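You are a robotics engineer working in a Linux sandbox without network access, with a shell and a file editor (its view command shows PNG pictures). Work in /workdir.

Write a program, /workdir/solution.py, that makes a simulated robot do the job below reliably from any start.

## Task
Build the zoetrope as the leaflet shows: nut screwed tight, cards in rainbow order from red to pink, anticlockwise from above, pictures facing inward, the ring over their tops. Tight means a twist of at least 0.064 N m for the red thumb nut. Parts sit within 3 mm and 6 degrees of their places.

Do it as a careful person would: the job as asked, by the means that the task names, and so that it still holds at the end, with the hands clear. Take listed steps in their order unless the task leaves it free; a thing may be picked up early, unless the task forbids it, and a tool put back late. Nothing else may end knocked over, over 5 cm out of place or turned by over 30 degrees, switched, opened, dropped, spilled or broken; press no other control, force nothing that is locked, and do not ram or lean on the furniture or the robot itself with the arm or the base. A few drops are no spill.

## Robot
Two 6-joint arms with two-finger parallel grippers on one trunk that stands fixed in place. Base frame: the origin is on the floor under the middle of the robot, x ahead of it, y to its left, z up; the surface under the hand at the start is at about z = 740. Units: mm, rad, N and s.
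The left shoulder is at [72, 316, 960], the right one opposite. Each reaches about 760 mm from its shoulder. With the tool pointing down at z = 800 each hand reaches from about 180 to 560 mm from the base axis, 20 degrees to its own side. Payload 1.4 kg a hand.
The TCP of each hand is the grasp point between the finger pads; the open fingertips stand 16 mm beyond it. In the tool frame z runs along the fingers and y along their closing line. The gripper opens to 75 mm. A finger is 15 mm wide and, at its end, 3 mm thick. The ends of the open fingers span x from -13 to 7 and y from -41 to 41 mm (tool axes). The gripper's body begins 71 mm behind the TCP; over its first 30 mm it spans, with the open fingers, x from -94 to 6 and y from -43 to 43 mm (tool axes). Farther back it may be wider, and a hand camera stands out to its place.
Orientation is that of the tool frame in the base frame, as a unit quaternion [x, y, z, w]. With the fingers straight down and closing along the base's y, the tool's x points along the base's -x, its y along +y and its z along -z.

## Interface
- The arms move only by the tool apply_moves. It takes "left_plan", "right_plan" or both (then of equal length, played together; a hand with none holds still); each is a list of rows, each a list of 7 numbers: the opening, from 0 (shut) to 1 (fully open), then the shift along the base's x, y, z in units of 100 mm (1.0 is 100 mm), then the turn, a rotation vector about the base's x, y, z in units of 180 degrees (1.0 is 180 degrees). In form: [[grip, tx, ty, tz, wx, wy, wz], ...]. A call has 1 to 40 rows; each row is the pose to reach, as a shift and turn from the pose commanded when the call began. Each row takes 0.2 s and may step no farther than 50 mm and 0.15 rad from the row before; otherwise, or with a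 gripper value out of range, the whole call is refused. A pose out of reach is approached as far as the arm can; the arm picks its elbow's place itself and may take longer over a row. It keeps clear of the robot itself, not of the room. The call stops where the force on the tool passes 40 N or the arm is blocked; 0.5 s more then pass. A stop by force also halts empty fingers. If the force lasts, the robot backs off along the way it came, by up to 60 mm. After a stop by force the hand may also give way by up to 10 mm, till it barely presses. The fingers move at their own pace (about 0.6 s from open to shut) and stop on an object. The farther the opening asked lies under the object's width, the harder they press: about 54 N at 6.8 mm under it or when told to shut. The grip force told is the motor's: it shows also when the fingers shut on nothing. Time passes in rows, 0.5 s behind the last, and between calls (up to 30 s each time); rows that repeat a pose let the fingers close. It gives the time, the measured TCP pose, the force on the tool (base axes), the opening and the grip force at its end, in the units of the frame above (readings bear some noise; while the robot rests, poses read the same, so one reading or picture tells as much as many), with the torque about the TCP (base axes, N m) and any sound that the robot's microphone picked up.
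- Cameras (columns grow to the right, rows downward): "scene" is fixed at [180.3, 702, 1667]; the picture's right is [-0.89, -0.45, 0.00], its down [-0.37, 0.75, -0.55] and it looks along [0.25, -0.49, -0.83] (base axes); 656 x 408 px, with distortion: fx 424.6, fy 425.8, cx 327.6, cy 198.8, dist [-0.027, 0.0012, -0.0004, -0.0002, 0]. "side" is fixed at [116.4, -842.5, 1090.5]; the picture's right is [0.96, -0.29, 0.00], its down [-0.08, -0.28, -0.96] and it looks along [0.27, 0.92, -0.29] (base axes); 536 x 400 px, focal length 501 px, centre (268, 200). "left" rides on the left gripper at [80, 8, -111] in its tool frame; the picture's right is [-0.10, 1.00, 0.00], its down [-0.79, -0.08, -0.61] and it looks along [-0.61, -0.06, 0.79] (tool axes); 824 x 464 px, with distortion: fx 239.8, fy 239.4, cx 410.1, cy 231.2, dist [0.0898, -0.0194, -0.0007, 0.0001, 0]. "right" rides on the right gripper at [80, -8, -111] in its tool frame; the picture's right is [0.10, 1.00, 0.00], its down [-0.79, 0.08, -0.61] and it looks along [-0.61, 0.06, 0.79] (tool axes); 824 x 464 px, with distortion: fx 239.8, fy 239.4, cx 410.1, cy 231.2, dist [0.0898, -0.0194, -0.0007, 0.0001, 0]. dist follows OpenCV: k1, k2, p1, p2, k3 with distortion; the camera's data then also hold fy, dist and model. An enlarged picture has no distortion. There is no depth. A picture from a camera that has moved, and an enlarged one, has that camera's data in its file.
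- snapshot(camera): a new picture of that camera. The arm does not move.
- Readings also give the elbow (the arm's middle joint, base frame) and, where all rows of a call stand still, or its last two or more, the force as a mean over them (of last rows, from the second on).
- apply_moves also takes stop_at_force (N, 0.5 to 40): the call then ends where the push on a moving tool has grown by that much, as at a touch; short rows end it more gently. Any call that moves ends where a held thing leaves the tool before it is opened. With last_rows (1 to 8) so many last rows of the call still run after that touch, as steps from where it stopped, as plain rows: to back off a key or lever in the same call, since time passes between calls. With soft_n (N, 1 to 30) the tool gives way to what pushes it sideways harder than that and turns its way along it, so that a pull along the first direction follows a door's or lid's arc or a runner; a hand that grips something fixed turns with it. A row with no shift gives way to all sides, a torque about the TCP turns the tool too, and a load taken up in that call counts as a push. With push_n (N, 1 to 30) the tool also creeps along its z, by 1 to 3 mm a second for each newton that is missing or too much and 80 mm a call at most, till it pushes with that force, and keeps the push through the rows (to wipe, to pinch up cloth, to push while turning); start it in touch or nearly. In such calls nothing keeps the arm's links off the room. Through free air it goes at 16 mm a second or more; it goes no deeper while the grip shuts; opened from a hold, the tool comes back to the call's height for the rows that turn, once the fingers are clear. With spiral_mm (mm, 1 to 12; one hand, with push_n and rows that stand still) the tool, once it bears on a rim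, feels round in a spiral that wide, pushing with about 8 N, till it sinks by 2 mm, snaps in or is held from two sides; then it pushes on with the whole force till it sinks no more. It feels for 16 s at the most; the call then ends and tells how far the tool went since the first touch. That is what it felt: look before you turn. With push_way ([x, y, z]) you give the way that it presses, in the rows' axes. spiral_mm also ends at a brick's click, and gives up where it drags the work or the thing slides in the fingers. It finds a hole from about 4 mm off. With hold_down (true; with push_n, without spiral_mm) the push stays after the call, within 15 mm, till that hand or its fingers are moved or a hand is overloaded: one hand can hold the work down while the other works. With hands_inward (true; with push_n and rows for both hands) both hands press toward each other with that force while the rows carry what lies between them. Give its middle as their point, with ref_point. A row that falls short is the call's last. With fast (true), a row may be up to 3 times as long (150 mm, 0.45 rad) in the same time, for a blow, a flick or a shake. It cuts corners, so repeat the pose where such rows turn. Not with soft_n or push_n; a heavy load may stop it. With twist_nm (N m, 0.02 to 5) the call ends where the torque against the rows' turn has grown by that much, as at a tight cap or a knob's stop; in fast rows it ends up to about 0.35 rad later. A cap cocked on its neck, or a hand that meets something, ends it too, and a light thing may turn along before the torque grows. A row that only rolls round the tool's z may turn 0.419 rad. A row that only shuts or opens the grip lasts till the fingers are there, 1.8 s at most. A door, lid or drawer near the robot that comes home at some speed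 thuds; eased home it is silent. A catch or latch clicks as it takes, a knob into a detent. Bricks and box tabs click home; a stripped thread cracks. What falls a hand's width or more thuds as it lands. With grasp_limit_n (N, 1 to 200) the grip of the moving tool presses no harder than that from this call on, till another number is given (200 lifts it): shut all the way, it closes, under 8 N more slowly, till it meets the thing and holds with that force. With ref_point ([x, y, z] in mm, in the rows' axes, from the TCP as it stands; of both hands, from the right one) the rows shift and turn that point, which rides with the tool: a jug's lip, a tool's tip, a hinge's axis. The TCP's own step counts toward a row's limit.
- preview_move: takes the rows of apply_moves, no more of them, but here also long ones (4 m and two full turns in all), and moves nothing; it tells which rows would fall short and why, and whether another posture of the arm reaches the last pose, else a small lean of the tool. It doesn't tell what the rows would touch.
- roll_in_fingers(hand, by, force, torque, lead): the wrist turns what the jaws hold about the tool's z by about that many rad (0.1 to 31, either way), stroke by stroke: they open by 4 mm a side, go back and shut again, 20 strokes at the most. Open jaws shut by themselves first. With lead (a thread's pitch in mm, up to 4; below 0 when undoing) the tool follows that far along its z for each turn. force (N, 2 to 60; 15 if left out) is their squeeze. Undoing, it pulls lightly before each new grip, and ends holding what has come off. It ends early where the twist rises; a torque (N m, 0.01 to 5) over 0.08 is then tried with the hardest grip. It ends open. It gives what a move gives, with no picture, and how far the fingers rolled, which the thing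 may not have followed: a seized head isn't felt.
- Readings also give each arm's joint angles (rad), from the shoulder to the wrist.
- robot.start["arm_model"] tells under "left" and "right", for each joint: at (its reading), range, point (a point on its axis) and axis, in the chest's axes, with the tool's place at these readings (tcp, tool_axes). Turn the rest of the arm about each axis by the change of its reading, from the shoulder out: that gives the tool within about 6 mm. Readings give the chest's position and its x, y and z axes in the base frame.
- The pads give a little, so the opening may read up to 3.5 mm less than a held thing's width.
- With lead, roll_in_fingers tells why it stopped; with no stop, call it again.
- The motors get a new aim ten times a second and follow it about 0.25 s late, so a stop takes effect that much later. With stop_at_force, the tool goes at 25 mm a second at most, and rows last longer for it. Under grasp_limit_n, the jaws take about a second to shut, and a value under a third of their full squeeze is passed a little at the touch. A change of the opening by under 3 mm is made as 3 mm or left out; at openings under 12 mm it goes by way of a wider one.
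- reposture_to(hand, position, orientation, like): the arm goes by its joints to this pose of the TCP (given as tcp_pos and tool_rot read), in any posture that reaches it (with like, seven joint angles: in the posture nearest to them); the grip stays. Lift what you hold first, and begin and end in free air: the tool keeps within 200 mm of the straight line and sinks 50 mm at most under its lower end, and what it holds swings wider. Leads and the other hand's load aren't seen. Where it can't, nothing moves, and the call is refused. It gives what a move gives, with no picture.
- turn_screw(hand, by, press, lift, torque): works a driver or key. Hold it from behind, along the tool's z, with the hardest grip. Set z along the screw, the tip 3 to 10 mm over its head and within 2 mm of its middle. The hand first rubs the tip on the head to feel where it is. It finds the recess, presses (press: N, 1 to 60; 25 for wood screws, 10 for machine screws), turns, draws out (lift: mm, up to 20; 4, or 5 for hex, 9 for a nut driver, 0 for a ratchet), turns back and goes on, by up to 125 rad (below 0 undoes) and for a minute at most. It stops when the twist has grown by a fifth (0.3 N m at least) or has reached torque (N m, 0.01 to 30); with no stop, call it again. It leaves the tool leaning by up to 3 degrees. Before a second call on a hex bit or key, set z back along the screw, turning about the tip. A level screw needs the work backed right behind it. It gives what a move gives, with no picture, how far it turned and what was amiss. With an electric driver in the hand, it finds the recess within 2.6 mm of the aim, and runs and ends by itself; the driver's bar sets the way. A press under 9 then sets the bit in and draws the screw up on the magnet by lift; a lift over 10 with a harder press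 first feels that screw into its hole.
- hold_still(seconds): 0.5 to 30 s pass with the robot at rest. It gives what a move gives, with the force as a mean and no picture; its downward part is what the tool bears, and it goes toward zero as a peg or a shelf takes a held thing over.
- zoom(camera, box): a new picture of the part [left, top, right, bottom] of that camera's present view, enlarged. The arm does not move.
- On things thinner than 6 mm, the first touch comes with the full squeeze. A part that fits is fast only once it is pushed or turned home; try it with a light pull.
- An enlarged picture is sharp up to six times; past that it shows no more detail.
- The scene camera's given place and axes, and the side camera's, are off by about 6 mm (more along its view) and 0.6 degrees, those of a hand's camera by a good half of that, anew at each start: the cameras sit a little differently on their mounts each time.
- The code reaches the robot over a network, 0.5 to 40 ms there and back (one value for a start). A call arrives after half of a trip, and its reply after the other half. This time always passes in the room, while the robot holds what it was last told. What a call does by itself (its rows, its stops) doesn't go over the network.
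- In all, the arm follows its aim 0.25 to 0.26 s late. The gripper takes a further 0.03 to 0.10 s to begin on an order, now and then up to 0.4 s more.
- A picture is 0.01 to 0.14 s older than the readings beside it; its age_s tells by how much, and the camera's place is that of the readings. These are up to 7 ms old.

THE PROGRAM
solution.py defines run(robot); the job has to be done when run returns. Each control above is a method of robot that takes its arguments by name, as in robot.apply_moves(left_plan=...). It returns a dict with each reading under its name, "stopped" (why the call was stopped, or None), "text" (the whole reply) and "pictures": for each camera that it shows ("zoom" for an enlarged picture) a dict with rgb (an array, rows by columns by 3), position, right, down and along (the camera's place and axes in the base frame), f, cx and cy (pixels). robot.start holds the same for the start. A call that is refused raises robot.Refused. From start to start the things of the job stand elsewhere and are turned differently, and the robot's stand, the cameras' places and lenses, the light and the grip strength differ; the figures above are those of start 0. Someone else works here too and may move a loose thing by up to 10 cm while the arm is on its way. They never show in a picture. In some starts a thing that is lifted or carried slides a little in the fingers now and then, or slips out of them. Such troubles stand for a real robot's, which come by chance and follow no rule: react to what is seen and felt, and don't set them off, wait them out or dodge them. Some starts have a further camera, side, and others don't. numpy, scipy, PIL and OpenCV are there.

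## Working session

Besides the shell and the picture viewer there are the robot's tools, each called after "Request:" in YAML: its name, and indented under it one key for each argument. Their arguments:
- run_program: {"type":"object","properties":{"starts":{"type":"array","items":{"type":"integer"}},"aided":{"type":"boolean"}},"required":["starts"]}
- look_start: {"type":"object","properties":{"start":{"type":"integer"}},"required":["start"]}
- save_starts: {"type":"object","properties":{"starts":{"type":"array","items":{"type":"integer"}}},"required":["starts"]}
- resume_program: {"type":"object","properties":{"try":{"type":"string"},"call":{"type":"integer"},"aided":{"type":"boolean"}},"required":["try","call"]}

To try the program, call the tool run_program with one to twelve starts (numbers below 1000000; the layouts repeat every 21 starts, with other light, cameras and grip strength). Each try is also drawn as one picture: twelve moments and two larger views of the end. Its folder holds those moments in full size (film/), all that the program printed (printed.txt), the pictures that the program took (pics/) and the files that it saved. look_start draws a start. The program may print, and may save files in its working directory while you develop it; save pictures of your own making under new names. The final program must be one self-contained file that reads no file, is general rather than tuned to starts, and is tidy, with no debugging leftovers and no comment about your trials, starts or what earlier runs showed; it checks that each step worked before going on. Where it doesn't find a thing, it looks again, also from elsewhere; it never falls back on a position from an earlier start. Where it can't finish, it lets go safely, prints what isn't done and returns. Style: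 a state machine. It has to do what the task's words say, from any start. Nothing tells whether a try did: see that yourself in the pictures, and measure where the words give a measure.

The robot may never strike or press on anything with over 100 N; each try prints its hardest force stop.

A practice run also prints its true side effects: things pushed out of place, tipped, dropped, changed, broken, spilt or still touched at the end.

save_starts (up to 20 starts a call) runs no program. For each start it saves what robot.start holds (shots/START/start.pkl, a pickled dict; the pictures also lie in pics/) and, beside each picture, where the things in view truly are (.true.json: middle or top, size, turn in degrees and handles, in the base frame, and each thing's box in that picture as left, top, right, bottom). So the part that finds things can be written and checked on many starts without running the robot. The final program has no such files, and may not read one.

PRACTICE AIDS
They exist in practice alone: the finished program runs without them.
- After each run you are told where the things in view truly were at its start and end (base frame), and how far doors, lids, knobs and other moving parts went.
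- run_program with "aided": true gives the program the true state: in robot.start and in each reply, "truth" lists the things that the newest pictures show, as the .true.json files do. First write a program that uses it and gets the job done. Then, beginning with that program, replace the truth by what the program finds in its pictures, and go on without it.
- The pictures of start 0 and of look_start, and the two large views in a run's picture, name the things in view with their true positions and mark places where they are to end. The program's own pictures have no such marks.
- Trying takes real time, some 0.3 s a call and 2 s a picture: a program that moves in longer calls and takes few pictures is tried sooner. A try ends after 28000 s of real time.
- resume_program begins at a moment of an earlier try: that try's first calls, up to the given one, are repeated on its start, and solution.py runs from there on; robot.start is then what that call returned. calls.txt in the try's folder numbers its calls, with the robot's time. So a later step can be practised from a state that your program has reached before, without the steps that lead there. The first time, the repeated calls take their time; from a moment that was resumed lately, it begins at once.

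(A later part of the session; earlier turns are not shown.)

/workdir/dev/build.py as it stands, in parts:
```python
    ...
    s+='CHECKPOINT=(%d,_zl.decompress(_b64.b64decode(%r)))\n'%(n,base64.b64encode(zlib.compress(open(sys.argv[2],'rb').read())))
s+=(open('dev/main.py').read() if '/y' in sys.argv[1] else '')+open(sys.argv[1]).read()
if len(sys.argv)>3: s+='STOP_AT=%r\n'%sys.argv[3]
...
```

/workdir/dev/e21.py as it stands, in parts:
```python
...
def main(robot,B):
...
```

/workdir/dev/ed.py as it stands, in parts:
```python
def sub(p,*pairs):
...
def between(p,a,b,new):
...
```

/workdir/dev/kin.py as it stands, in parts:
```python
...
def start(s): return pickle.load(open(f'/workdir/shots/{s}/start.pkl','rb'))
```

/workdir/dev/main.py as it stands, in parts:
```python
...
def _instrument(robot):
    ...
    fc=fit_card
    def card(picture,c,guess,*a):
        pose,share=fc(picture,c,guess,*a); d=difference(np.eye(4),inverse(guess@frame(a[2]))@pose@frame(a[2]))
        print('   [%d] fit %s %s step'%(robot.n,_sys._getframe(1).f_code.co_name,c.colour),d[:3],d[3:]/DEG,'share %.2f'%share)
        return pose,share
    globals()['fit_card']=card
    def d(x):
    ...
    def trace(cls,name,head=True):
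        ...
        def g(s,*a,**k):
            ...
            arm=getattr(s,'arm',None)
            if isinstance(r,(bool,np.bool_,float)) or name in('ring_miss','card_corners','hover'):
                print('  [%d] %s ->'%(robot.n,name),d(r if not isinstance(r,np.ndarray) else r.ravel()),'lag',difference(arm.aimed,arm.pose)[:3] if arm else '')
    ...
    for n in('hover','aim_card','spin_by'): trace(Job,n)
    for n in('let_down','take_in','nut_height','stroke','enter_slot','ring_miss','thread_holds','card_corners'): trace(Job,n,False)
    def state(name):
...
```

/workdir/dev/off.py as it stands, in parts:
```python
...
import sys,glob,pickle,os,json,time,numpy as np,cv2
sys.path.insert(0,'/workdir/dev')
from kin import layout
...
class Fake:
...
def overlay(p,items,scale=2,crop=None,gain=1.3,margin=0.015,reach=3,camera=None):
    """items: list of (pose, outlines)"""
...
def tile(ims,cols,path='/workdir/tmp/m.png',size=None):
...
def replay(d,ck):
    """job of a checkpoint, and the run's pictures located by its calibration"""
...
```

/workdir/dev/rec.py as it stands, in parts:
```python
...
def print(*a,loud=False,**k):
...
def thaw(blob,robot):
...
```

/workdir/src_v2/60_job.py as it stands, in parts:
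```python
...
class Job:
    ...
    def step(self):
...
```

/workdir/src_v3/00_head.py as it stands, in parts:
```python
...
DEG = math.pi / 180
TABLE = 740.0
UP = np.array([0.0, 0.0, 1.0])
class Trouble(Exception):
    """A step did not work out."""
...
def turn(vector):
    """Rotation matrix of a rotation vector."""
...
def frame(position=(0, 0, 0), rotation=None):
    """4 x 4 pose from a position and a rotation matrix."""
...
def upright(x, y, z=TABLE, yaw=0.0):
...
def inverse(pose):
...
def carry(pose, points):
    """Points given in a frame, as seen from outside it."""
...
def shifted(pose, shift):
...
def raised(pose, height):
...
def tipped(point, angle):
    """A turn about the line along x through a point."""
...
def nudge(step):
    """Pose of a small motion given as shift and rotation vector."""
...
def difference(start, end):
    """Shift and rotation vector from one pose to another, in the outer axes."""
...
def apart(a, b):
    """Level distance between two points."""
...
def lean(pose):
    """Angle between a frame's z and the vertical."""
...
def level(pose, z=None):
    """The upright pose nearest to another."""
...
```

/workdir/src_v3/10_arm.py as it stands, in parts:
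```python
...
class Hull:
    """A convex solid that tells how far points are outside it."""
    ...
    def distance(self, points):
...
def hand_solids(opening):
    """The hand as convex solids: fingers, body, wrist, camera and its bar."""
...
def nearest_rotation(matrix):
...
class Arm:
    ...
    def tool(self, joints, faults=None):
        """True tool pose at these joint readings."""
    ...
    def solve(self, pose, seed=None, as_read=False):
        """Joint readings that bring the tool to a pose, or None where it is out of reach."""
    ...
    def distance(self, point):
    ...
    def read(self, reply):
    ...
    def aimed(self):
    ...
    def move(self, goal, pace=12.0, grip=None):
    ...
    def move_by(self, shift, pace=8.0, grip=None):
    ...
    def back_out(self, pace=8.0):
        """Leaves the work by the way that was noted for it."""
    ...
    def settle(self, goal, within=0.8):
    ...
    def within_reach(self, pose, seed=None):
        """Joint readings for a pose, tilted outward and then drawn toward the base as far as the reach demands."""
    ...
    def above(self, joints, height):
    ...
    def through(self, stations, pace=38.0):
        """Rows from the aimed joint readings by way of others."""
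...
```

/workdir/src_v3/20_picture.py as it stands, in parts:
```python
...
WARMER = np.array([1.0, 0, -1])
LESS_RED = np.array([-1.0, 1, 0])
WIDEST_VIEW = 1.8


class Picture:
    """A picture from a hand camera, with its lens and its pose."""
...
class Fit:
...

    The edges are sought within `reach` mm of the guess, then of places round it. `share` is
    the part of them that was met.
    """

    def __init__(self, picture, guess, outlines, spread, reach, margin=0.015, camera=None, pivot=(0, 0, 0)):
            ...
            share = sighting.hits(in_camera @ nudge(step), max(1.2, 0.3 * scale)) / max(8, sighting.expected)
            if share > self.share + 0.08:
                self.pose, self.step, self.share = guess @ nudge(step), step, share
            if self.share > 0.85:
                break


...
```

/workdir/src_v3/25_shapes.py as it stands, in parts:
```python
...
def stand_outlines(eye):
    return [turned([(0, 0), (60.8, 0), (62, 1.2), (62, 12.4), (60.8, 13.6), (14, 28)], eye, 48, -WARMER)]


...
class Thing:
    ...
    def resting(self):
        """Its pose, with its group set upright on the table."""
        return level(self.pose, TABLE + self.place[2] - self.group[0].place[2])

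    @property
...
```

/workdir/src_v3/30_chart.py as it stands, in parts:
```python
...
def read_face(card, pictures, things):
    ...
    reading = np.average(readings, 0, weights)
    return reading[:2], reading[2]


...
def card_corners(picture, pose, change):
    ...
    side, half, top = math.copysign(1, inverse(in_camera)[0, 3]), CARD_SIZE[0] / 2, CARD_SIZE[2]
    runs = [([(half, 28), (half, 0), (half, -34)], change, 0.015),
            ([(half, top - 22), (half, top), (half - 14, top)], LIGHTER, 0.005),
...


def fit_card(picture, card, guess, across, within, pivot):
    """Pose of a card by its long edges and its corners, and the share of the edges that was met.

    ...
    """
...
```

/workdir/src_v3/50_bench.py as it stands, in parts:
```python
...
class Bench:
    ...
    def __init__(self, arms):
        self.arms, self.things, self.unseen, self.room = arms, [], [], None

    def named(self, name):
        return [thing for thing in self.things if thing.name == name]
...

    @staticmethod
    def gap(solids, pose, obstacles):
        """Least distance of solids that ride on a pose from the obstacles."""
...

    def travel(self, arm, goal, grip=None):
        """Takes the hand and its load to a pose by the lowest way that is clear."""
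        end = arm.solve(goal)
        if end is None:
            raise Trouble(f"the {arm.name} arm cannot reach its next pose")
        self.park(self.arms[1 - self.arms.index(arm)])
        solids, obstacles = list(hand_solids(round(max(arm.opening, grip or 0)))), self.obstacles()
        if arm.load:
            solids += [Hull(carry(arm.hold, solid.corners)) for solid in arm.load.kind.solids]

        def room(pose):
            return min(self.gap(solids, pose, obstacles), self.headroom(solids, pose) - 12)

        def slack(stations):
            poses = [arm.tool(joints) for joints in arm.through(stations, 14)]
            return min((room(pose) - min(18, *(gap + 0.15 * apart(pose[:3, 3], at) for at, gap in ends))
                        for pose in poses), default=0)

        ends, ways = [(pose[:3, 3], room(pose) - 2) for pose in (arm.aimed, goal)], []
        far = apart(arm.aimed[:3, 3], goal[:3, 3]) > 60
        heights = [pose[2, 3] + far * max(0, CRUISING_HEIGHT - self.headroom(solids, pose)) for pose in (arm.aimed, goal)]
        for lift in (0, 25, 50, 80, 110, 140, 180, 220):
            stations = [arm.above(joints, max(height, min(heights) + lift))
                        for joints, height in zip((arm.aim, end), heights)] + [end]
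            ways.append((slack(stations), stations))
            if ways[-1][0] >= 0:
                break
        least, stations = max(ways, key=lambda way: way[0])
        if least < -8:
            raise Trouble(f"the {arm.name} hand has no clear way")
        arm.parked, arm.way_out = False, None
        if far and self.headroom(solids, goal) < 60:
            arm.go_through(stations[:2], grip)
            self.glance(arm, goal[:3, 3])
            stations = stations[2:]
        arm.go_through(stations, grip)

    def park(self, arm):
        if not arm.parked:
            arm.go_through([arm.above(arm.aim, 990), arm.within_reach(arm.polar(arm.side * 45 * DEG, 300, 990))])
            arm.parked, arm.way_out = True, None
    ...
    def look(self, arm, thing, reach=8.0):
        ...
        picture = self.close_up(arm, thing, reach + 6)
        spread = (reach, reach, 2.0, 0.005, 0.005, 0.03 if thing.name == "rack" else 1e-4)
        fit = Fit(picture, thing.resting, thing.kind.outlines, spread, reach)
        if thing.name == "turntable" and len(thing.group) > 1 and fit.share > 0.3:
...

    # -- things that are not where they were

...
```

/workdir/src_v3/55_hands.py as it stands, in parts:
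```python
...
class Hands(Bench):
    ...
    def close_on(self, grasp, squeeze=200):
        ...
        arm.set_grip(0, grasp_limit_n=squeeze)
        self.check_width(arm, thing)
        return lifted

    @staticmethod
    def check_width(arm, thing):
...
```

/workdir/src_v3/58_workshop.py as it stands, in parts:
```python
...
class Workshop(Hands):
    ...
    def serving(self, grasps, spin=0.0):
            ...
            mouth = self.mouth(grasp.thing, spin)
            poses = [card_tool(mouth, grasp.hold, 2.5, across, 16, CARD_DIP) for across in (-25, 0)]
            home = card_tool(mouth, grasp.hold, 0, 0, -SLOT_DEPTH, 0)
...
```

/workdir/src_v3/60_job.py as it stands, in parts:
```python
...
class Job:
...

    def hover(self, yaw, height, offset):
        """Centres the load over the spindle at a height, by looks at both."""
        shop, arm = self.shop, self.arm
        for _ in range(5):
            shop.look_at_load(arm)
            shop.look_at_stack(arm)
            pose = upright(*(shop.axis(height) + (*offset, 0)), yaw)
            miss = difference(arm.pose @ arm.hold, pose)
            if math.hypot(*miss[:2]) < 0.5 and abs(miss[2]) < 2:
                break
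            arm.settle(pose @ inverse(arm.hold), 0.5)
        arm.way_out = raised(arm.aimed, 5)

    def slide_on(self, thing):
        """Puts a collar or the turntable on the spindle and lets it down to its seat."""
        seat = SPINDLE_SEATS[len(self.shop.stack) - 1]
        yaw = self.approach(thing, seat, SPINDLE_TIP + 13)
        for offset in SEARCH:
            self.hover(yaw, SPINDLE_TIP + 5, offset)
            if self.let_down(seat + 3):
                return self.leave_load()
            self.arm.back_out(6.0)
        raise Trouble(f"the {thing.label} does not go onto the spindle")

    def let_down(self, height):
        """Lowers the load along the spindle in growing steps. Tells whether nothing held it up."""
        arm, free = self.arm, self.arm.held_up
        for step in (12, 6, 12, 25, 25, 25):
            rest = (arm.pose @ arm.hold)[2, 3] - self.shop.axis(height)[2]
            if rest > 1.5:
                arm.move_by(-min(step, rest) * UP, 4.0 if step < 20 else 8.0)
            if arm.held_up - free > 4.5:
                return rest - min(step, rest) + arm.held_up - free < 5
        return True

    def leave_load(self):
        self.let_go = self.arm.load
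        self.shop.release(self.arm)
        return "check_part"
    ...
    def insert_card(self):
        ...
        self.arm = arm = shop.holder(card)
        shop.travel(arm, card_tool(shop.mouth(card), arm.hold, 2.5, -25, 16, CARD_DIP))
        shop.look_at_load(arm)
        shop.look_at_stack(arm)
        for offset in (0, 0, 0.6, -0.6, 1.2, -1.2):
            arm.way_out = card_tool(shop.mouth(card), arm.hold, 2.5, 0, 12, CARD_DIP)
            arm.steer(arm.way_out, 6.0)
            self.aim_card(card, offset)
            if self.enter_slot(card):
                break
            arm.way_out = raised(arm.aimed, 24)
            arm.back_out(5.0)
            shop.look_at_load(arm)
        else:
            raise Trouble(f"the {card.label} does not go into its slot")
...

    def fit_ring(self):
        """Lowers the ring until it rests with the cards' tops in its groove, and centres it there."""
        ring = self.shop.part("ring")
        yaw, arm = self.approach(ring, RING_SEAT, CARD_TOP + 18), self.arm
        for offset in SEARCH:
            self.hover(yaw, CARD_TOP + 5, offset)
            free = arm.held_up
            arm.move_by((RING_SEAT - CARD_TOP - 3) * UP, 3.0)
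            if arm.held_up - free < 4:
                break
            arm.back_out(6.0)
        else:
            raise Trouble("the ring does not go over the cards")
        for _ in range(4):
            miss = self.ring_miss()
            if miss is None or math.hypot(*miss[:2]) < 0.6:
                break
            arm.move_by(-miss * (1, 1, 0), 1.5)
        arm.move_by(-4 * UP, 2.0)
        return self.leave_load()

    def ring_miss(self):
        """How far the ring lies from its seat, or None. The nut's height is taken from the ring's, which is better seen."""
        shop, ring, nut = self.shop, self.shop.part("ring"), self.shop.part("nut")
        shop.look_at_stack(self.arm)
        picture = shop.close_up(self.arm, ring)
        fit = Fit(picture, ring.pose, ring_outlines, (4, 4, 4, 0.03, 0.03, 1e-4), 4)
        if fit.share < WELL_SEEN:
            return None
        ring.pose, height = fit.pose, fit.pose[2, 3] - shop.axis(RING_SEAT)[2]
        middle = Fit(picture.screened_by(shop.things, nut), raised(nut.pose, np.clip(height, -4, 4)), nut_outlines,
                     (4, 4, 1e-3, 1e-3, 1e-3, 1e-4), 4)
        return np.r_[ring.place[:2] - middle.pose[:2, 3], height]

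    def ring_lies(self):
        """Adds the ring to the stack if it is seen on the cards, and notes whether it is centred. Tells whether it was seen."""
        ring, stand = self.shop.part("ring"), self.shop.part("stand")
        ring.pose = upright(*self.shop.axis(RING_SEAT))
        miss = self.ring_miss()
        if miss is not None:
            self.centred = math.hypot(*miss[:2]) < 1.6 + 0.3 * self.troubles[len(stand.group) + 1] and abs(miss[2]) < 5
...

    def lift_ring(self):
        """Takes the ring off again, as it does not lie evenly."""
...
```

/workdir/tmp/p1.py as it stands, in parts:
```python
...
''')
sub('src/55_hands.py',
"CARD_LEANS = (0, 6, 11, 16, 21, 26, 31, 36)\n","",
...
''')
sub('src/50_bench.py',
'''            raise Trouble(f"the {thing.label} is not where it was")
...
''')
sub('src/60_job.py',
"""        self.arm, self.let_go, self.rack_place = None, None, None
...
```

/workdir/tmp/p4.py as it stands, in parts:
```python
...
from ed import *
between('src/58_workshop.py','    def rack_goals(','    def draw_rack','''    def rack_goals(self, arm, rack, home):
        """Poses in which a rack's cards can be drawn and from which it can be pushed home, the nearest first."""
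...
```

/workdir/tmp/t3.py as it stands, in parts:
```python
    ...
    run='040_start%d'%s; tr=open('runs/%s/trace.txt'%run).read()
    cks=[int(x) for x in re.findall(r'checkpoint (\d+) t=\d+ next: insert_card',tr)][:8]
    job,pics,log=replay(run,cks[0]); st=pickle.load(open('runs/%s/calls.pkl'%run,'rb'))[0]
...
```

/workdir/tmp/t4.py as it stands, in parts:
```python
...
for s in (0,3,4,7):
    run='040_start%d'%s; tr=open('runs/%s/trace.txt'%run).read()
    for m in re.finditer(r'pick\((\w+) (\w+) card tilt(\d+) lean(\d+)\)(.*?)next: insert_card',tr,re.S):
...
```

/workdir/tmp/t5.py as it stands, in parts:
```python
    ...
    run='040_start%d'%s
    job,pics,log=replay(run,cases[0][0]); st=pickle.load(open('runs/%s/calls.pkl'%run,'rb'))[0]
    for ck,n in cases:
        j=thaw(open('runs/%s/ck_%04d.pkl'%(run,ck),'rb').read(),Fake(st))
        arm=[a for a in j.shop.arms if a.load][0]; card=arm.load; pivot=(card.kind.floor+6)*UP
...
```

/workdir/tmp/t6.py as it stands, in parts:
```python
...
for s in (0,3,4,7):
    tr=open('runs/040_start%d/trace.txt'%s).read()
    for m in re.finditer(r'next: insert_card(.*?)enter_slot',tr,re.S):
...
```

```bash
cd /workdir; for s in 17 7 3 4 0; do echo == $s; sed -n '/next: mount_turntable/,/let_down/p' runs/040_start$s/trace.txt | grep -E "pick|look stand|checkpoint|let_down" | sed -e 's/  */ /g; s/share//; s/fit //' | cut -c1-125 | head -7; done
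```

```text
== 17
== checkpoint 128 t=189 next: mount_turntable (cpu 0)
 [128 t=189] pick(right turntable tilt30 lean0)
 [142] look stand step [ 2.48 1.16 -0.28] [0. 0.01 0. ]  0.38 at [418.14 117.78 739.72]
 [147] look stand step [-0.36 2.27 -0.65] [-0.05 -0.08 -0. ]  1.00 at [416.11 120.05 739.35]
== checkpoint 147 t=222 next: mount_turntable (cpu 0)
 [151] look stand step [ 2.62 -0.63 0.01] [0. 0. 0.]  0.25 at [418.17 118.31 740.01]
 [156] look stand step [-0.31 0.31 -0.73] [-0.09 -0.04 -0. ]  1.00 at [415.97 120.46 739.27]
== 7
== checkpoint 93 t=139 next: mount_turntable (cpu 0)
 [93 t=139] pick(left nut tilt20 lean0)
 [113 t=167] pick(left turntable tilt38 lean0)
 [132 t=198] pick(left turntable tilt30 lean0)
 [145] look stand step [ 1.06 -0.88 -0.24] [0.02 0.01 0. ]  0.88 at [414.23 68.93 739.76]
 [150] look stand step [ 0.64 1.24 -0.15] [-0. -0. -0.]  0.75 at [415.44 69.61 739.85]
 [155] look stand step [-0.42 0.17 -0.86] [-0. -0. 0.]  0.75 at [415.18 69.98 739.14]
== 3
== checkpoint 130 t=216 next: mount_turntable (cpu 0)
 [130 t=216] pick(right turntable tilt20 lean0)
 [146] look stand step [ 1.46 1.73 -2.84] [-0.01 -0.07 0. ]  0.90 at [377.7 32.65 737.16]
 [151] look stand step [-0.03 0.17 -2.85] [-0.01 -0.07 0. ]  1.00 at [377.56 32.75 737.15]
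 [156] let_down -> True lag [-2.14 -1.58 -0.06]
== 4
== checkpoint 82 t=130 next: mount_turntable (cpu 0)
 [82 t=130] pick(right turntable tilt30 lean0)
 [96] look stand step [-1.12 0.52 -1.48] [ 0.01 0. -0. ]  0.75 at [419.15 83.41 738.52]
 [100] look stand step [ 0.28 -0.07 -1.4 ] [ 0. -0.01 -0. ]  0.75 at [419.35 83.21 738.6 ]
 [105] let_down -> True lag [-3.01 -3.67 -1.53]
== 0
== checkpoint 124 t=172 next: mount_turntable (cpu 0)
 [124 t=172] pick(right turntable tilt20 lean0)
 [137] look stand step [-1.45 3.55 -1.1 ] [0.02 0.01 0. ]  1.00 at [372.92 90.06 738.9 ]
 [142] look stand step [-1.4 0.14 -0.44] [ 0.01 -0. -0. ]  0.90 at [371.84 90.97 739.56]
 [147] look stand step [-0.99 -0.46 0.01] [ 0. -0.04 0. ]  0.90 at [370.76 91.14 740.01]
 [152] look stand step [ 0.36 0.36 -1.3 ] [ 0.03 0. -0. ]  1.00 at [371.26 91.24 738.7 ]
 [157] look stand step [ 0.5 -0.3 -0.69] [0.02 0.02 0. ]  0.90 at [371.51 90.71 739.31]
```

```bash
cd /workdir; cat > tmp/t7.py <<'E'
import sys,re; sys.path.insert(0,'/workdir/dev')
from off import *
import off
ims=[]
for s,ck,ns in ((17,128,(142,151)),(7,93,(145,150)),(4,82,(96,)),(3,130,(146,))):
    run='040_start%d'%s
    job,pics,log=replay(run,ck); shop=job.shop; stand=shop.part('stand'); tt=shop.part('turntable')
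    for n in ns:
        p=pics[n]; q=pics[n-1]
        arm=p.arm
        # turntable as held: over the spindle
        f=Fit(q,upright(*shop.axis(SPINDLE_TIP+12)),turntable_outlines,(10,10,10,.03,.03,1e-4),12); tt.pose=f.pose
        p.screened_by(shop.things,stand)
        for cnt in (48,144):
            ol=lambda eye:[turned([(0, 0), (60.8, 0), (62, 1.2), (62, 12.4), (60.8, 13.6), (14, 28)], eye, cnt, -WARMER)]
            for spread,reach in (((8,8,2,.005,.005,1e-4),8),((2,2,.3,.002,.002,1e-4),4)):
                g=Fit(p,stand.resting,ol,spread,reach); sg=Sighting.of_edges(p,inverse(p.pose)@g.pose,ol,3)
                print(s,n,cnt,reach,'tt %.2f'%f.share,g.step[:3],'%.2f'%g.share,sg.expected,len(sg.points))
        ims.append(overlay(p,[(g.pose,ol)],1))
    del pics
tile(ims,3,size=(620,620))
E
python3 tmp/t7.py
```

```text
17 142 48 8 tt 0.78 [ 2.5   1.09 -0.01] 0.25 2 2
17 142 48 4 tt 0.78 [ 2.46  1.14 -0.  ] 0.25 2 2
17 142 144 8 tt 0.78 [ 2.12  2.37 -0.6 ] 0.62 4 4
17 142 144 4 tt 0.78 [ 2.1   2.34 -0.01] 0.62 4 4
17 151 48 8 tt 0.78 [ 2.3   1.74 -0.02] 0.25 2 2
17 151 48 4 tt 0.78 [ 2.28  1.68 -0.01] 0.25 2 2
17 151 144 8 tt 0.78 [ 2.19  1.3  -0.31] 0.88 7 7
17 151 144 4 tt 0.78 [ 2.14  1.27 -0.01] 0.88 7 7
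7 145 48 8 tt 0.90 [ 1.11 -0.94 -0.66] 0.75 6 6
7 145 48 4 tt 0.90 [ 1.11 -0.92 -0.06] 0.75 6 6
7 145 144 8 tt 0.90 [ 1.15 -0.94 -0.11] 1.00 16 16
7 145 144 4 tt 0.90 [ 1.11 -0.9   0.01] 1.00 16 16
7 150 48 8 tt 0.90 [ 1.72  0.36 -0.18] 0.75 6 6
7 150 48 4 tt 0.90 [ 1.71  0.37 -0.04] 0.75 6 6
7 150 144 8 tt 0.90 [1.62 0.36 0.03] 1.00 17 17
7 150 144 4 tt 0.90 [1.6  0.36 0.01] 1.00 17 17
4 96 48 8 tt 0.88 [-1.13  0.55 -1.29] 0.62 6 6
4 96 48 4 tt 0.88 [-1.1   0.59 -0.06] 0.62 5 5
4 96 144 8 tt 0.88 [-1.13  0.57 -1.63] 1.00 15 15
4 96 144 4 tt 0.88 [-1.1   0.77 -0.14] 1.00 14 14
3 146 48 8 tt 0.80 [ 1.47  1.74 -2.9 ] 0.90 10 10
3 146 48 4 tt 0.80 [ 0.96  1.74 -0.06] 0.89 9 9
3 146 144 8 tt 0.80 [ 1.59  1.75 -3.84] 0.93 28 28
3 146 144 4 tt 0.80 [ 0.92  1.72 -0.13] 0.90 29 29
```

View /workdir/tmp/m.png

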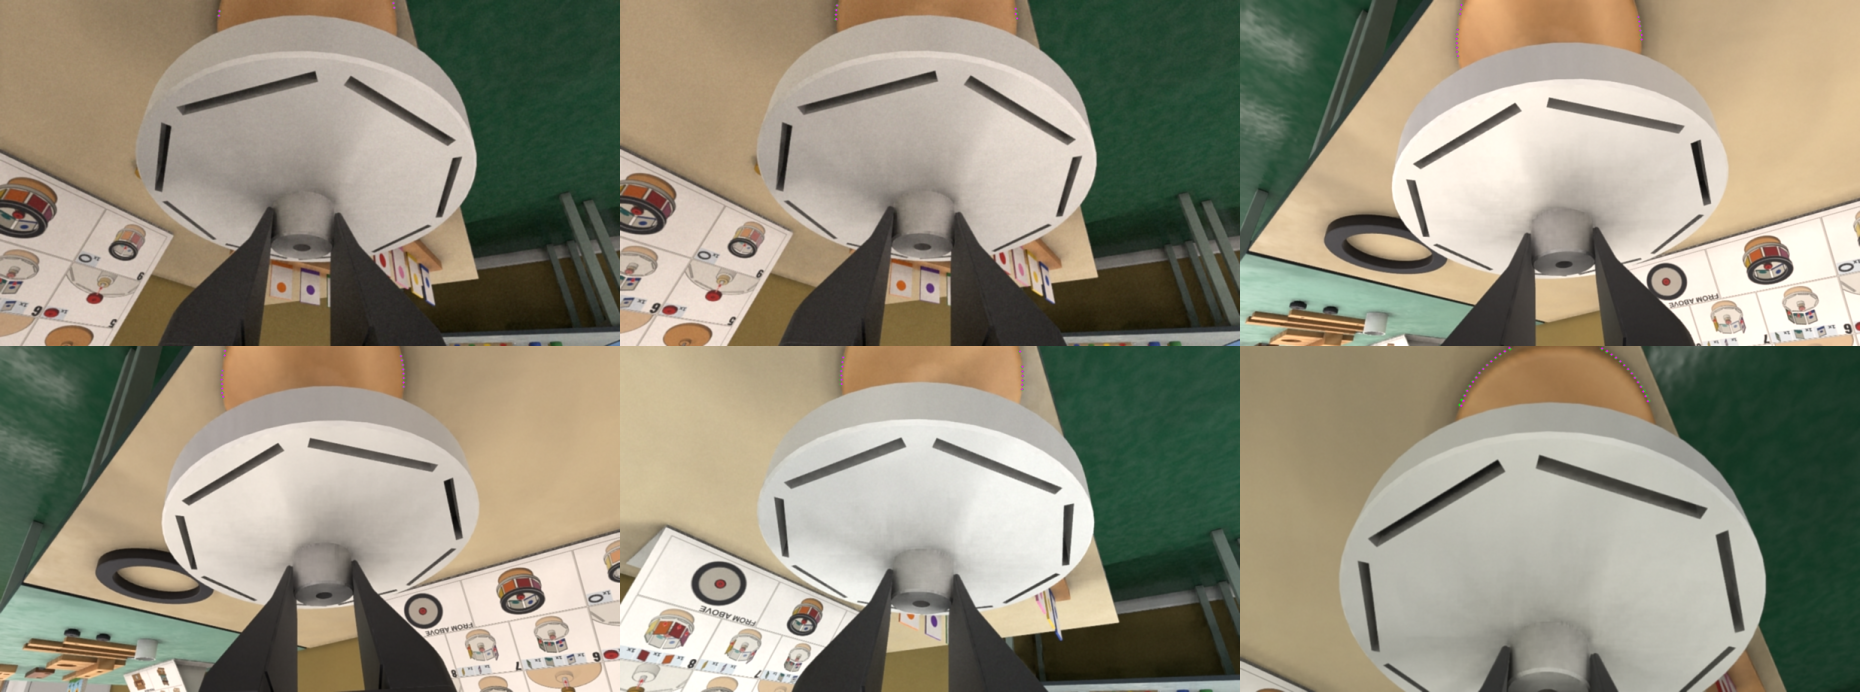

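```bash
cd /workdir; cat > tmp/e1.py <<'E'
import sys; sys.path.insert(0,'/workdir/dev')
from ed import *
# Fit: implausible starts are not taken; number of edge points in view
sub('src/20_picture.py',
'''    The edges are sought within `reach` mm of the guess, then of places round it. `share` is
    the part of them that was met.
''','''    The edges are sought within `reach` mm of the guess, then of places round it. `shown` is
    the number of their points that are in view, and `share` the part of these that was met.
''',
'''            if share > self.share + 0.08:
                self.pose, self.step, self.share = guess @ nudge(step), step, share
''','''            if not start.any() or (share > self.share + 0.08 and step @ prior @ step < UNLIKELY):
                self.pose, self.step, self.share, self.shown = guess @ nudge(step), step, share, sighting.expected
''',
'''WIDEST_VIEW = 1.8
''','''WIDEST_VIEW = 1.8
# The squared number of spreads beyond which a fit is not believed.
UNLIKELY = 22
''')
sub('src/25_shapes.py','(14, 28)], eye, 48, -WARMER)','(14, 28)], eye, 144, -WARMER)',
'''        return level(self.pose, TABLE + self.place[2] - self.group[0].place[2])
''','''        base = self.group[0].pose
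        return level(base, TABLE) @ inverse(base) @ self.pose
''')
between('src/30_chart.py','def fit_card(',None,'''def fit_card(picture, card, guesses, across, within, pivot):
    """The best fit of a card by its long edges and its corners.

    `across` is the spread of its shift across its plane and of its lean and turn, `within`
    that of its shift along its width and height and of its turn in its plane.
    """
    change, spread = card_change(card.colour), (1e-3, across[0], 1e-3, across[1], 1e-5, across[2])
    prior, best = firmness((within[0], 1e-3, within[1], 1e-5, within[2], 1e-5), pivot), None
    for guess in guesses:
        pose = Fit(picture, guess, card_outlines(change), spread, 5, 0.005, pivot=pivot).pose
        corners, in_camera = card_corners(picture, pose, change), inverse(picture.pose) @ pose
        step = corners.pulled(in_camera, np.zeros(6), prior / 1000, (60, 60, 60))
        if step @ prior @ step > UNLIKELY:
            step = corners.pulled(in_camera, np.zeros(6), prior, (60, 30, 12, 5, 2, 1))
        fit = Fit(picture, pose @ nudge(step), card_outlines(change), spread, 2, 0.005, pivot=pivot)
        if best is None or fit.share > best.share + 0.15:
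            best = fit
        if best.share > 0.75:
            break
    return best
''')
sub('src/30_chart.py',"[(half, 28), (half, 0), (half, -34)]","[(half, 50), (half, 0), (half, -34)]")
between('src/50_bench.py','    def travel(','    def park(','''    def travel(self, arm, goal, grip=None):
        """Takes the hand and its load to a pose by the lowest way that is clear. The grip changes on the way down."""
        end = arm.solve(goal)
        if end is None:
            raise Trouble(f"the {arm.name} arm cannot reach its next pose")
        self.park(self.arms[1 - self.arms.index(arm)])
        grip, obstacles = arm.grip if grip is None else grip, self.obstacles()
        load = [Hull(carry(arm.hold, solid.corners)) for solid in arm.load.kind.solids] if arm.load else []
        before = hand_solids(round(arm.opening)) + load
        after = before if arm.load else hand_solids(round(grip))

        def room(solids, pose):
            return min(self.gap(solids, pose, obstacles), self.headroom(solids, pose) - 12)

        def slack(stations):
            poses, across = [arm.tool(joints) for joints in arm.through(stations, 14)], len(arm.through(stations[:2], 14))
            return min((room(before if row < across else after, pose)
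                        - min(18, *(gap + 0.15 * apart(pose[:3, 3], at) for at, gap in ends))
                        for row, pose in enumerate(poses)), default=0)

        ends, ways = [(pose[:3, 3], room(solids, pose) - 2) for solids, pose in ((before, arm.aimed), (after, goal))], []
        far = apart(arm.aimed[:3, 3], goal[:3, 3]) > 60
        heights = [pose[2, 3] + far * max(0, CRUISING_HEIGHT - self.headroom(before, pose)) for pose in (arm.aimed, goal)]
        for lift in (0, 25, 50, 80, 110, 140, 180, 220):
            stations = [arm.above(joints, max(height, min(heights) + lift))
                        for joints, height in zip((arm.aim, end), heights)] + [end]
            ways.append((slack(stations), stations))
            if ways[-1][0] >= 0:
                break
        least, stations = max(ways, key=lambda way: way[0])
        if least < -8:
            raise Trouble(f"the {arm.name} hand has no clear way")
        arm.parked, arm.way_out, low = False, None, far and self.headroom(after, goal) < 60
        if low or grip != arm.grip:
            arm.go_through(stations[:2])
            stations = stations[2:]
        if low:
            self.glance(arm, goal[:3, 3])
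        arm.go_through(stations, grip)

''')
sub('src/50_bench.py',
'''        self.arms, self.things, self.unseen, self.room = arms, [], [], None
''','''        self.arms, self.things, self.unseen, self.room = arms, [], [], None
        self.rim_to_slots = np.zeros(3)
''',
'''        spread = (reach, reach, 2.0, 0.005, 0.005, 0.03 if thing.name == "rack" else 1e-4)
''','''        depth = 0.8 if thing.name in ("rack", "nut") else 2.0
        spread = (reach, reach, depth, 0.005, 0.005, 0.03 if thing.name == "rack" else 1e-4)
''')
between('src/50_bench.py','    @staticmethod\n    def fit_slots(','    # -- things that are not','''    def peek(self, arm, thing):
        """Corrects the pose of a thing that is mostly hidden by the load, by what shows of it."""
        fit = Fit(self.close_up(arm, thing), thing.pose, thing.kind.outlines, (2, 2, 0.3, 1e-3, 1e-3, 1e-4), 4)
        if fit.share > WELL_SEEN:
            thing.move_to(fit.pose)
        elif fit.shown > 8:
            self.confirm(arm, thing)

    def fit_slots(self, picture, turntable, rim):
        """Refines the fit of the mounted turntable on its empty slots, or by what they told when last seen."""
        cards = [thing for thing in turntable.group if thing.colour]
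        empty = [index for index in range(8)
                 if all(apart(carry(turntable.pose @ slot_pose(index), UP), card.place) > 20 for card in cards)]

        def brightness(yaw):
            middles = np.vstack([carry(slot_pose(index), np.outer(range(-22, 23, 4), (1, 0, 0))) for index in empty])
            colours, shown = picture.colours(carry(rim.pose @ upright(0, 0, 0, yaw), middles))
            return colours[shown].mean() if shown.sum() > 2 else np.inf

        for widest in ((5, 22) if cards else (22,)) if empty else ():
            guess = rim.pose @ upright(0, 0, 0, min(np.linspace(-widest, widest, 45) * DEG, key=brightness))
            slots = Fit(picture, guess, slot_outlines(empty), (1.5, 1.5, 1.5, 0.008, 0.008, 0.03), 2)
            if slots.share > WELL_SEEN:
                self.rim_to_slots = slots.pose[:3, 3] - rim.pose[:3, 3]
                return slots
        rim.pose = shifted(rim.pose, self.rim_to_slots)
        return rim

    def standing_card(self, arm, card, across, within):
        """The pose in which a card is seen to stand, leaning either way in its slot, or None."""
        guesses = [level(card.pose) @ tipped(7 * UP, tip) for tip in (0, RACK_PLAY, -RACK_PLAY)]
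        fit = fit_card(self.close_up(arm, card), card, guesses, across, within, 7 * UP)
        return fit.pose if fit.share > WELL_SEEN else None

    def look_at_load(self, arm):
        """Measures how the load sits in the fingers. A card can only have slid and turned between them."""
        thing, picture = arm.load, self.close_up(arm, arm.load, 10.0)
        pivot = (thing.kind.floor + 6) * UP
        if thing.colour:
            plane = np.array([(1, 0, 1), (0, 1, 0), (1, 0, 1)])
            pinched = picture.tool @ frame(arm.hold[:3, 3] * plane[0], nearest_rotation(arm.hold[:3, :3] * plane))
            guesses = [pinched @ frame(pivot, turn((0, angle * DEG, 0))) @ frame(-pivot) for angle in (0, 8, -8)]
            fit = fit_card(picture, thing, guesses, (0.4, 0.01, 0.003), (3, 3, 0.05), pivot)
        else:
            fit = Fit(picture, picture.tool @ arm.hold, thing.kind.outlines, (3, 3, 3, 0.02, 0.05, 1e-4), 5, 0.005,
                      pivot=pivot)
        if fit.share < WELL_SEEN:
            raise Trouble(f"the {thing.label} does not sit well in the fingers")
        arm.hold = inverse(picture.tool) @ fit.pose

''')
sub('src/55_hands.py','''        self.check_width(arm, thing)
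        self.look_at_load(arm)
''','''        self.check_width(arm, thing)
        if not thing.colour:
            self.look_at_load(arm)
''')
between('src/60_job.py','    def hover(','    def let_down(','''    def hover(self, yaw, height, offset):
        """Centres the load over the spindle at a height, by looks at both."""
        shop, arm = self.shop, self.arm
        hiding = arm.load.name == "turntable"
        if hiding:
            self.look_past_load(yaw)
        for _ in range(5):
            shop.look_at_load(arm)
            (shop.peek if hiding else shop.confirm)(arm, shop.anchor)
            pose = upright(*(shop.axis(height) + (*offset, 0)), yaw)
            miss = difference(arm.pose @ arm.hold, pose)
            if math.hypot(*miss[:2]) < 0.5 and abs(miss[2]) < 2:
                break
            arm.settle(pose @ inverse(arm.hold), 0.5)
        arm.way_out = raised(arm.aimed, 5)

    def look_past_load(self, yaw):
        """Takes the load aside for a look at the stand, and back over it."""
        shop, arm = self.shop, self.arm
        aside = min((raised(arm.aimed, 8) @ frame((0, side, 0)) for side in (-110, 110)),
                    key=lambda pose: arm.distance(pose[:3, 3]))
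        shop.travel(arm, arm.tool(arm.within_reach(aside, arm.aim)))
        shop.look_at_load(arm)
        shop.look_at_stack(arm)
        shop.travel(arm, upright(*shop.axis(SPINDLE_TIP + 13), yaw) @ inverse(arm.hold))

    def slide_on(self, thing):
        """Puts a collar or the turntable on the spindle and lets it down to its seat."""
        seat = SPINDLE_SEATS[len(self.shop.stack) - 1]
        yaw = self.approach(thing, seat, SPINDLE_TIP + 13)
        for offset in SEARCH:
            self.hover(yaw, SPINDLE_TIP + 5, offset)
            if self.let_down(seat + 3):
                return self.leave_load()
            self.arm.back_out(6.0)
        raise Trouble(f"the {thing.label} does not go onto the spindle")

''')
sub('src/60_job.py','''        shop.travel(arm, card_tool(shop.mouth(card), arm.hold, 2.5, -25, 16, CARD_DIP))
        shop.look_at_load(arm)
        shop.look_at_stack(arm)
        for offset in (0, 0, 0.6, -0.6, 1.2, -1.2):
''','''        for offset in (0, 0, 0.6, -0.6, 1.2, -1.2):
            shop.travel(arm, card_tool(shop.mouth(card), arm.hold, 2.5, -25, 20, CARD_DIP))
            shop.look_at_load(arm)
            shop.look_at_stack(arm)
''','''            arm.back_out(5.0)
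            shop.look_at_load(arm)
''','''            arm.back_out(5.0)
''')
sub('src/58_workshop.py','2.5, across, 16, CARD_DIP)','2.5, across, 20, CARD_DIP)')
between('src/60_job.py','    def fit_ring(','    def lift_ring(','''    def fit_ring(self):
        """Lowers the ring until it rests with the cards' tops in its groove, and shifts it until it is centred."""
        yaw, arm = self.approach(self.shop.part("ring"), RING_SEAT, CARD_TOP + 18), self.arm
        for offset in 2 * np.array(SEARCH):
            self.hover(yaw, CARD_TOP + 5, offset)
            self.touch_down()
            miss = self.ring_miss()
            if self.ring_is_down(miss):
                break
            arm.back_out(6.0)
        else:
            raise Trouble("the ring does not go over the cards")
        for _ in range(5):
            if miss is None or math.hypot(*miss[:2]) < 0.9:
                break
            rested = shifted(arm.aimed, -miss * (1, 1, 0))
            arm.move(raised(rested, 7), 3.0)
            arm.move(rested, 2.0)
            miss = self.ring_miss()
        return self.leave_load()

    def touch_down(self):
        """Lowers the load until something holds it up, and leaves a light push on it."""
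        arm = self.arm
        for step in (10, *[3] * 7):
            arm.move_by(-step * UP, 2.5)
            if arm.held_up > 4:
                return arm.move_by((arm.held_up - 2.5) * UP, 2.0)
        raise Trouble(f"nothing bears the {arm.load.label}")

    def ring_miss(self):
        """How far the resting ring is from its seat, or None. The nut's depth is taken from the ring's, which is better seen."""
        shop, ring, nut = self.shop, self.shop.part("ring"), self.shop.part("nut")
        shop.look_at_stack(self.arm)
        picture = shop.close_up(self.arm, ring)
        fit = Fit(picture, ring.pose, ring_outlines, (4, 4, 4, 0.03, 0.03, 1e-4), 4)
        if fit.share < WELL_SEEN:
            return None
        ring.pose, height = fit.pose, fit.pose[2, 3] - shop.axis(RING_SEAT)[2]
        middle = Fit(picture.screened_by(shop.things, nut), raised(nut.pose, height), nut_outlines,
                     (5, 5, 1e-3, 1e-3, 1e-3, 1e-4), 5)
        return np.r_[ring.place[:2] - middle.pose[:2, 3], height]

    def ring_is_down(self, miss):
        return miss is not None and miss[2] < 4 and lean(self.shop.part("ring").pose) < 3 * DEG

    def ring_lies(self):
        """Adds the ring to the stack if it is seen on the cards, and notes whether it is centred. Tells whether it was seen."""
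        ring, stand = self.shop.part("ring"), self.shop.part("stand")
        ring.pose = upright(*self.shop.axis(RING_SEAT))
        miss = self.ring_miss()
        if miss is not None:
            leeway = 1.8 + 0.2 * self.troubles[len(stand.group) + 1]
            self.centred = self.ring_is_down(miss) and math.hypot(*miss[:2]) < leeway
            ring.join(stand, inverse(stand.pose) @ ring.pose)
        return miss is not None

''')
sub('dev/main.py','''    def card(picture,c,guess,*a):
        pose,share=fc(picture,c,guess,*a); d=''','''    def card(picture,c,guesses,*a):
        r=fc(picture,c,guesses,*a); pose,share,guess=r.pose,r.share,guesses[0]; d=''','        return pose,share\n','        return r\n',
"'ring_miss','thread_holds'","'ring_miss','thread_holds','touch_down'","name in('ring_miss',","name in('touch_down','ring_miss',")
E
python3 tmp/e1.py && python3 dev/build.py dev/main.py && cat > tmp/t8.py <<'E'
import sys,re; sys.path.insert(0,'/workdir/dev')
from off import *
f=lambda h,pivot:np.r_[carry(h,pivot),math.atan2(h[0,2],-h[2,2])/DEG,math.asin(h[1,2])/DEG,math.asin(h[1,0])/DEG]
for s in (0,3,4,7):
    run='040_start%d'%s; tr=open('runs/%s/trace.txt'%run).read()
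    cks=[int(x) for x in re.findall(r'checkpoint (\d+) t=\d+ next: insert_card',tr)][:8]
    looks=[int(x) for x in re.findall(r'\[(\d+)\] fit look_at_load (?:red|orange|yellow|green|teal|blue|purple|pink)',tr)]
    job,pics,log=replay(run,cks[0]); st=pickle.load(open('runs/%s/calls.pkl'%run,'rb'))[0]
    for ck,nx in zip(cks,cks[1:]+[630]):
        j=thaw(open('runs/%s/ck_%04d.pkl'%(run,ck),'rb').read(),Fake(st))
        arm=[a for a in j.shop.arms if a.load][0]; card=arm.load; pivot=(card.kind.floor+6)*UP
        tilt=round(math.atan2(arm.hold[0,2],-arm.hold[2,2])/DEG/12)*12
        sg=np.sign(arm.hold[0,0]); arm.hold=inverse(pinch(65*UP,0 if sg<0 else math.pi,-tilt*DEG))
        out=[]
        for n in looks:
            if ck<n<nx-1:
                p=pics[n]; p.screens=[]; j.shop.close_up=lambda *a:p
                fc=fit_card; R=[]
                def spy(*a): R.append(fc(*a)); return R[-1]
                import off; off.fit_card=spy
                try: j.shop.look_at_load(arm)
                except Trouble: pass
                off.fit_card=fc
                out.append(np.r_[f(arm.hold,pivot),R[0].share,n])
        out=np.array(out); print(s,card.colour,out[0,:6].round(1),'spread',np.ptp(out[:,:6],axis=0).round(1),'min share %.2f'%out[:,6].min())
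        if s==0 and card.colour=='orange': print(out.round(1))
    del pics
E
python3 tmp/t8.py | sed -e 's/  */ /g'
```

```text
2699 lines
0 blue [-2.5 -0.2 8.8 0.5 -0.3 0. ] spread [0.2 0. 0.1 0.3 0.1 0. ] min share 0.97
0 teal [-1. -0.2 10.1 -0.2 -0.4 0.1] spread [0.3 0.1 0.4 0.2 0.1 0.1] min share 0.92
0 green [ 0.4 -0.1 15.5 0.5 -0.2 0. ] spread [0.2 0.1 0.3 0.2 0.2 0.2] min share 0.91
0 yellow [-0.6 0. 17.2 -0.2 -0.2 0.1] spread [0.1 0.1 0.1 0.3 0.2 0.2] min share 0.89
0 purple [ -2.4 -0.2 10. -11.3 -0.3 0. ] spread [0.4 0.1 0.5 0.2 0.1 0. ] min share 0.97
0 pink [-1.7 -0.1 10.4 0.2 -0.1 0. ] spread [0.1 0.1 0.2 0.3 0.2 0. ] min share 0.68
0 red [-1.7 -0.2 12.4 -0. -0.2 0. ] spread [0.2 0. 0.2 0.2 0.2 0. ] min share 0.74
0 orange [-7.3 0.1 16.9 0.2 -0.1 0.1] spread [ 2.4 0.3 5. 10. 0.5 0.5] min share 0.93
[[ -7.3 0.1 16.9 0.2 -0.1 0.1 1. 588. ]
 [ -7.3 0.1 17. -0.2 -0.3 -0.2 0.9 592. ]
 [ -7.3 0.1 17. -0.2 -0.4 -0.3 0.9 595. ]
 [ -7.2 0.1 17. -0.2 -0.5 -0.2 0.9 598. ]
 [ -7.2 0.1 16.9 -0.2 -0.4 -0.2 0.9 601. ]
 [ -9.7 -0.1 19.7 1.9 0. -0.2 0.9 604. ]
 [ -9.1 0. 16.3 9.6 -0.2 0.2 1. 610. ]
 [ -9.2 -0. 16.5 9.8 -0.2 0.1 1. 614. ]
 [ -8.6 0. 21.4 5.7 -0.2 0. 1. 625. ]
 [ -8.5 0. 21.3 5.6 -0.2 0.1 1. 628. ]]
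3 blue [-0.8 -0. 9.4 -0.3 -0.3 0. ] spread [0.1 0. 0.1 0.1 0.2 0. ] min share 0.97
3 teal [-1.3 0. 13.1 -0.1 -0.1 0.5] spread [0.2 0.2 0.2 0.2 0.4 0.5] min share 0.85
3 green [-1.7 0. 11. 0.2 -0.1 0.4] spread [0.3 0.2 0.3 0.3 0.4 0.6] min share 0.88
3 yellow [ -1.1 0.1 12.3 -11.1 -0.2 0.4] spread [0.2 0. 0.3 0.2 0.1 0.1] min share 1.00
3 purple [-2.5 -0.1 13.3 -0.3 -0.2 -0. ] spread [0. 0.1 0.1 0.1 0.2 0. ] min share 0.95
3 pink [-0.7 0.1 10.7 -0.1 -0.2 0. ] spread [0.3 0.1 0.4 0.3 0.2 0. ] min share 0.71
3 red [ -0.6 0. 11.5 -11.6 -0.4 0. ] spread [0.4 0.1 0.4 0.2 0.8 0. ] min share 0.66
3 orange [ -2.3 0.1 15.9 -11.6 -0.3 0. ] spread [0.2 0.1 0.2 0.3 0.1 0. ] min share 0.63
4 blue [ -0.4 -0. 10.6 -11.8 0.2 0. ] spread [0.4 0.1 0.5 0.2 0.1 0. ] min share 0.97
4 teal [-2.1 -0. 10.7 0.2 0.2 -0. ] spread [0.4 0.1 0.4 0.2 0.1 0. ] min share 0.97
4 green [ -1.8 -0.1 13.8 -23.2 0.1 0. ] spread [0.4 0. 0.5 0.3 0. 0. ] min share 1.00
4 yellow [-0.8 -0. 9.5 0.2 0.6 -0. ] spread [0.2 0.1 0.2 0.1 0.5 0. ] min share 0.68
4 purple [-1.7 -0. 10.2 -0.2 0.3 0.2] spread [0.3 0.1 0.4 0.2 0. 0.1] min share 1.00
4 pink [-2.4 -0. 11. -0.1 0.3 0. ] spread [0.3 0. 0.3 0.3 0. 0.1] min share 1.00
4 red [-0.9 -0.1 10.2 -0.1 0.5 0. ] spread [0.1 0. 0.1 0.1 0.4 0. ] min share 0.66
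4 orange [-2.1 0. 9.8 -0. 0.4 -0. ] spread [0.2 0. 0.2 0.1 0.3 0. ] min share 0.68
7 blue [ 0.8 0. 11.5 -0.4 -0.2 -0. ] spread [0. 0.2 0. 0.1 0.1 0. ] min share 0.97
7 teal [ -1.3 0.2 12.4 -23.5 -0. 0.5] spread [0.3 0.1 0.4 0.2 0.4 0.3] min share 0.72
7 green [-1.2 0.1 10.7 0. 0. 0.3] spread [0.2 0.1 0.2 0.2 0.2 0.1] min share 0.91
7 yellow [ -1.1 0.2 10.6 -11.9 -0.1 -0. ] spread [0.4 0. 0.5 0.2 0.1 0. ] min share 0.97
7 purple [-3.2 0.1 12.1 -0.3 -0. 0.3] spread [0.2 0.1 0.2 0.2 0.2 0.2] min share 0.94
7 pink [-2. 0.1 9.1 -0.3 0.2 -0. ] spread [0. 0.1 0.1 0. 0.3 0. ] min share 0.84
7 red [-0.7 0.2 10.4 -0.3 0.2 -0. ] spread [0.1 0.1 0.1 0.1 0.3 0. ] min share 0.89
7 orange [-2.2 0.2 10.2 -0.4 -0.1 -0. ] spread [0.3 0. 0.3 0.3 0.1 0. ] min share 0.97
```

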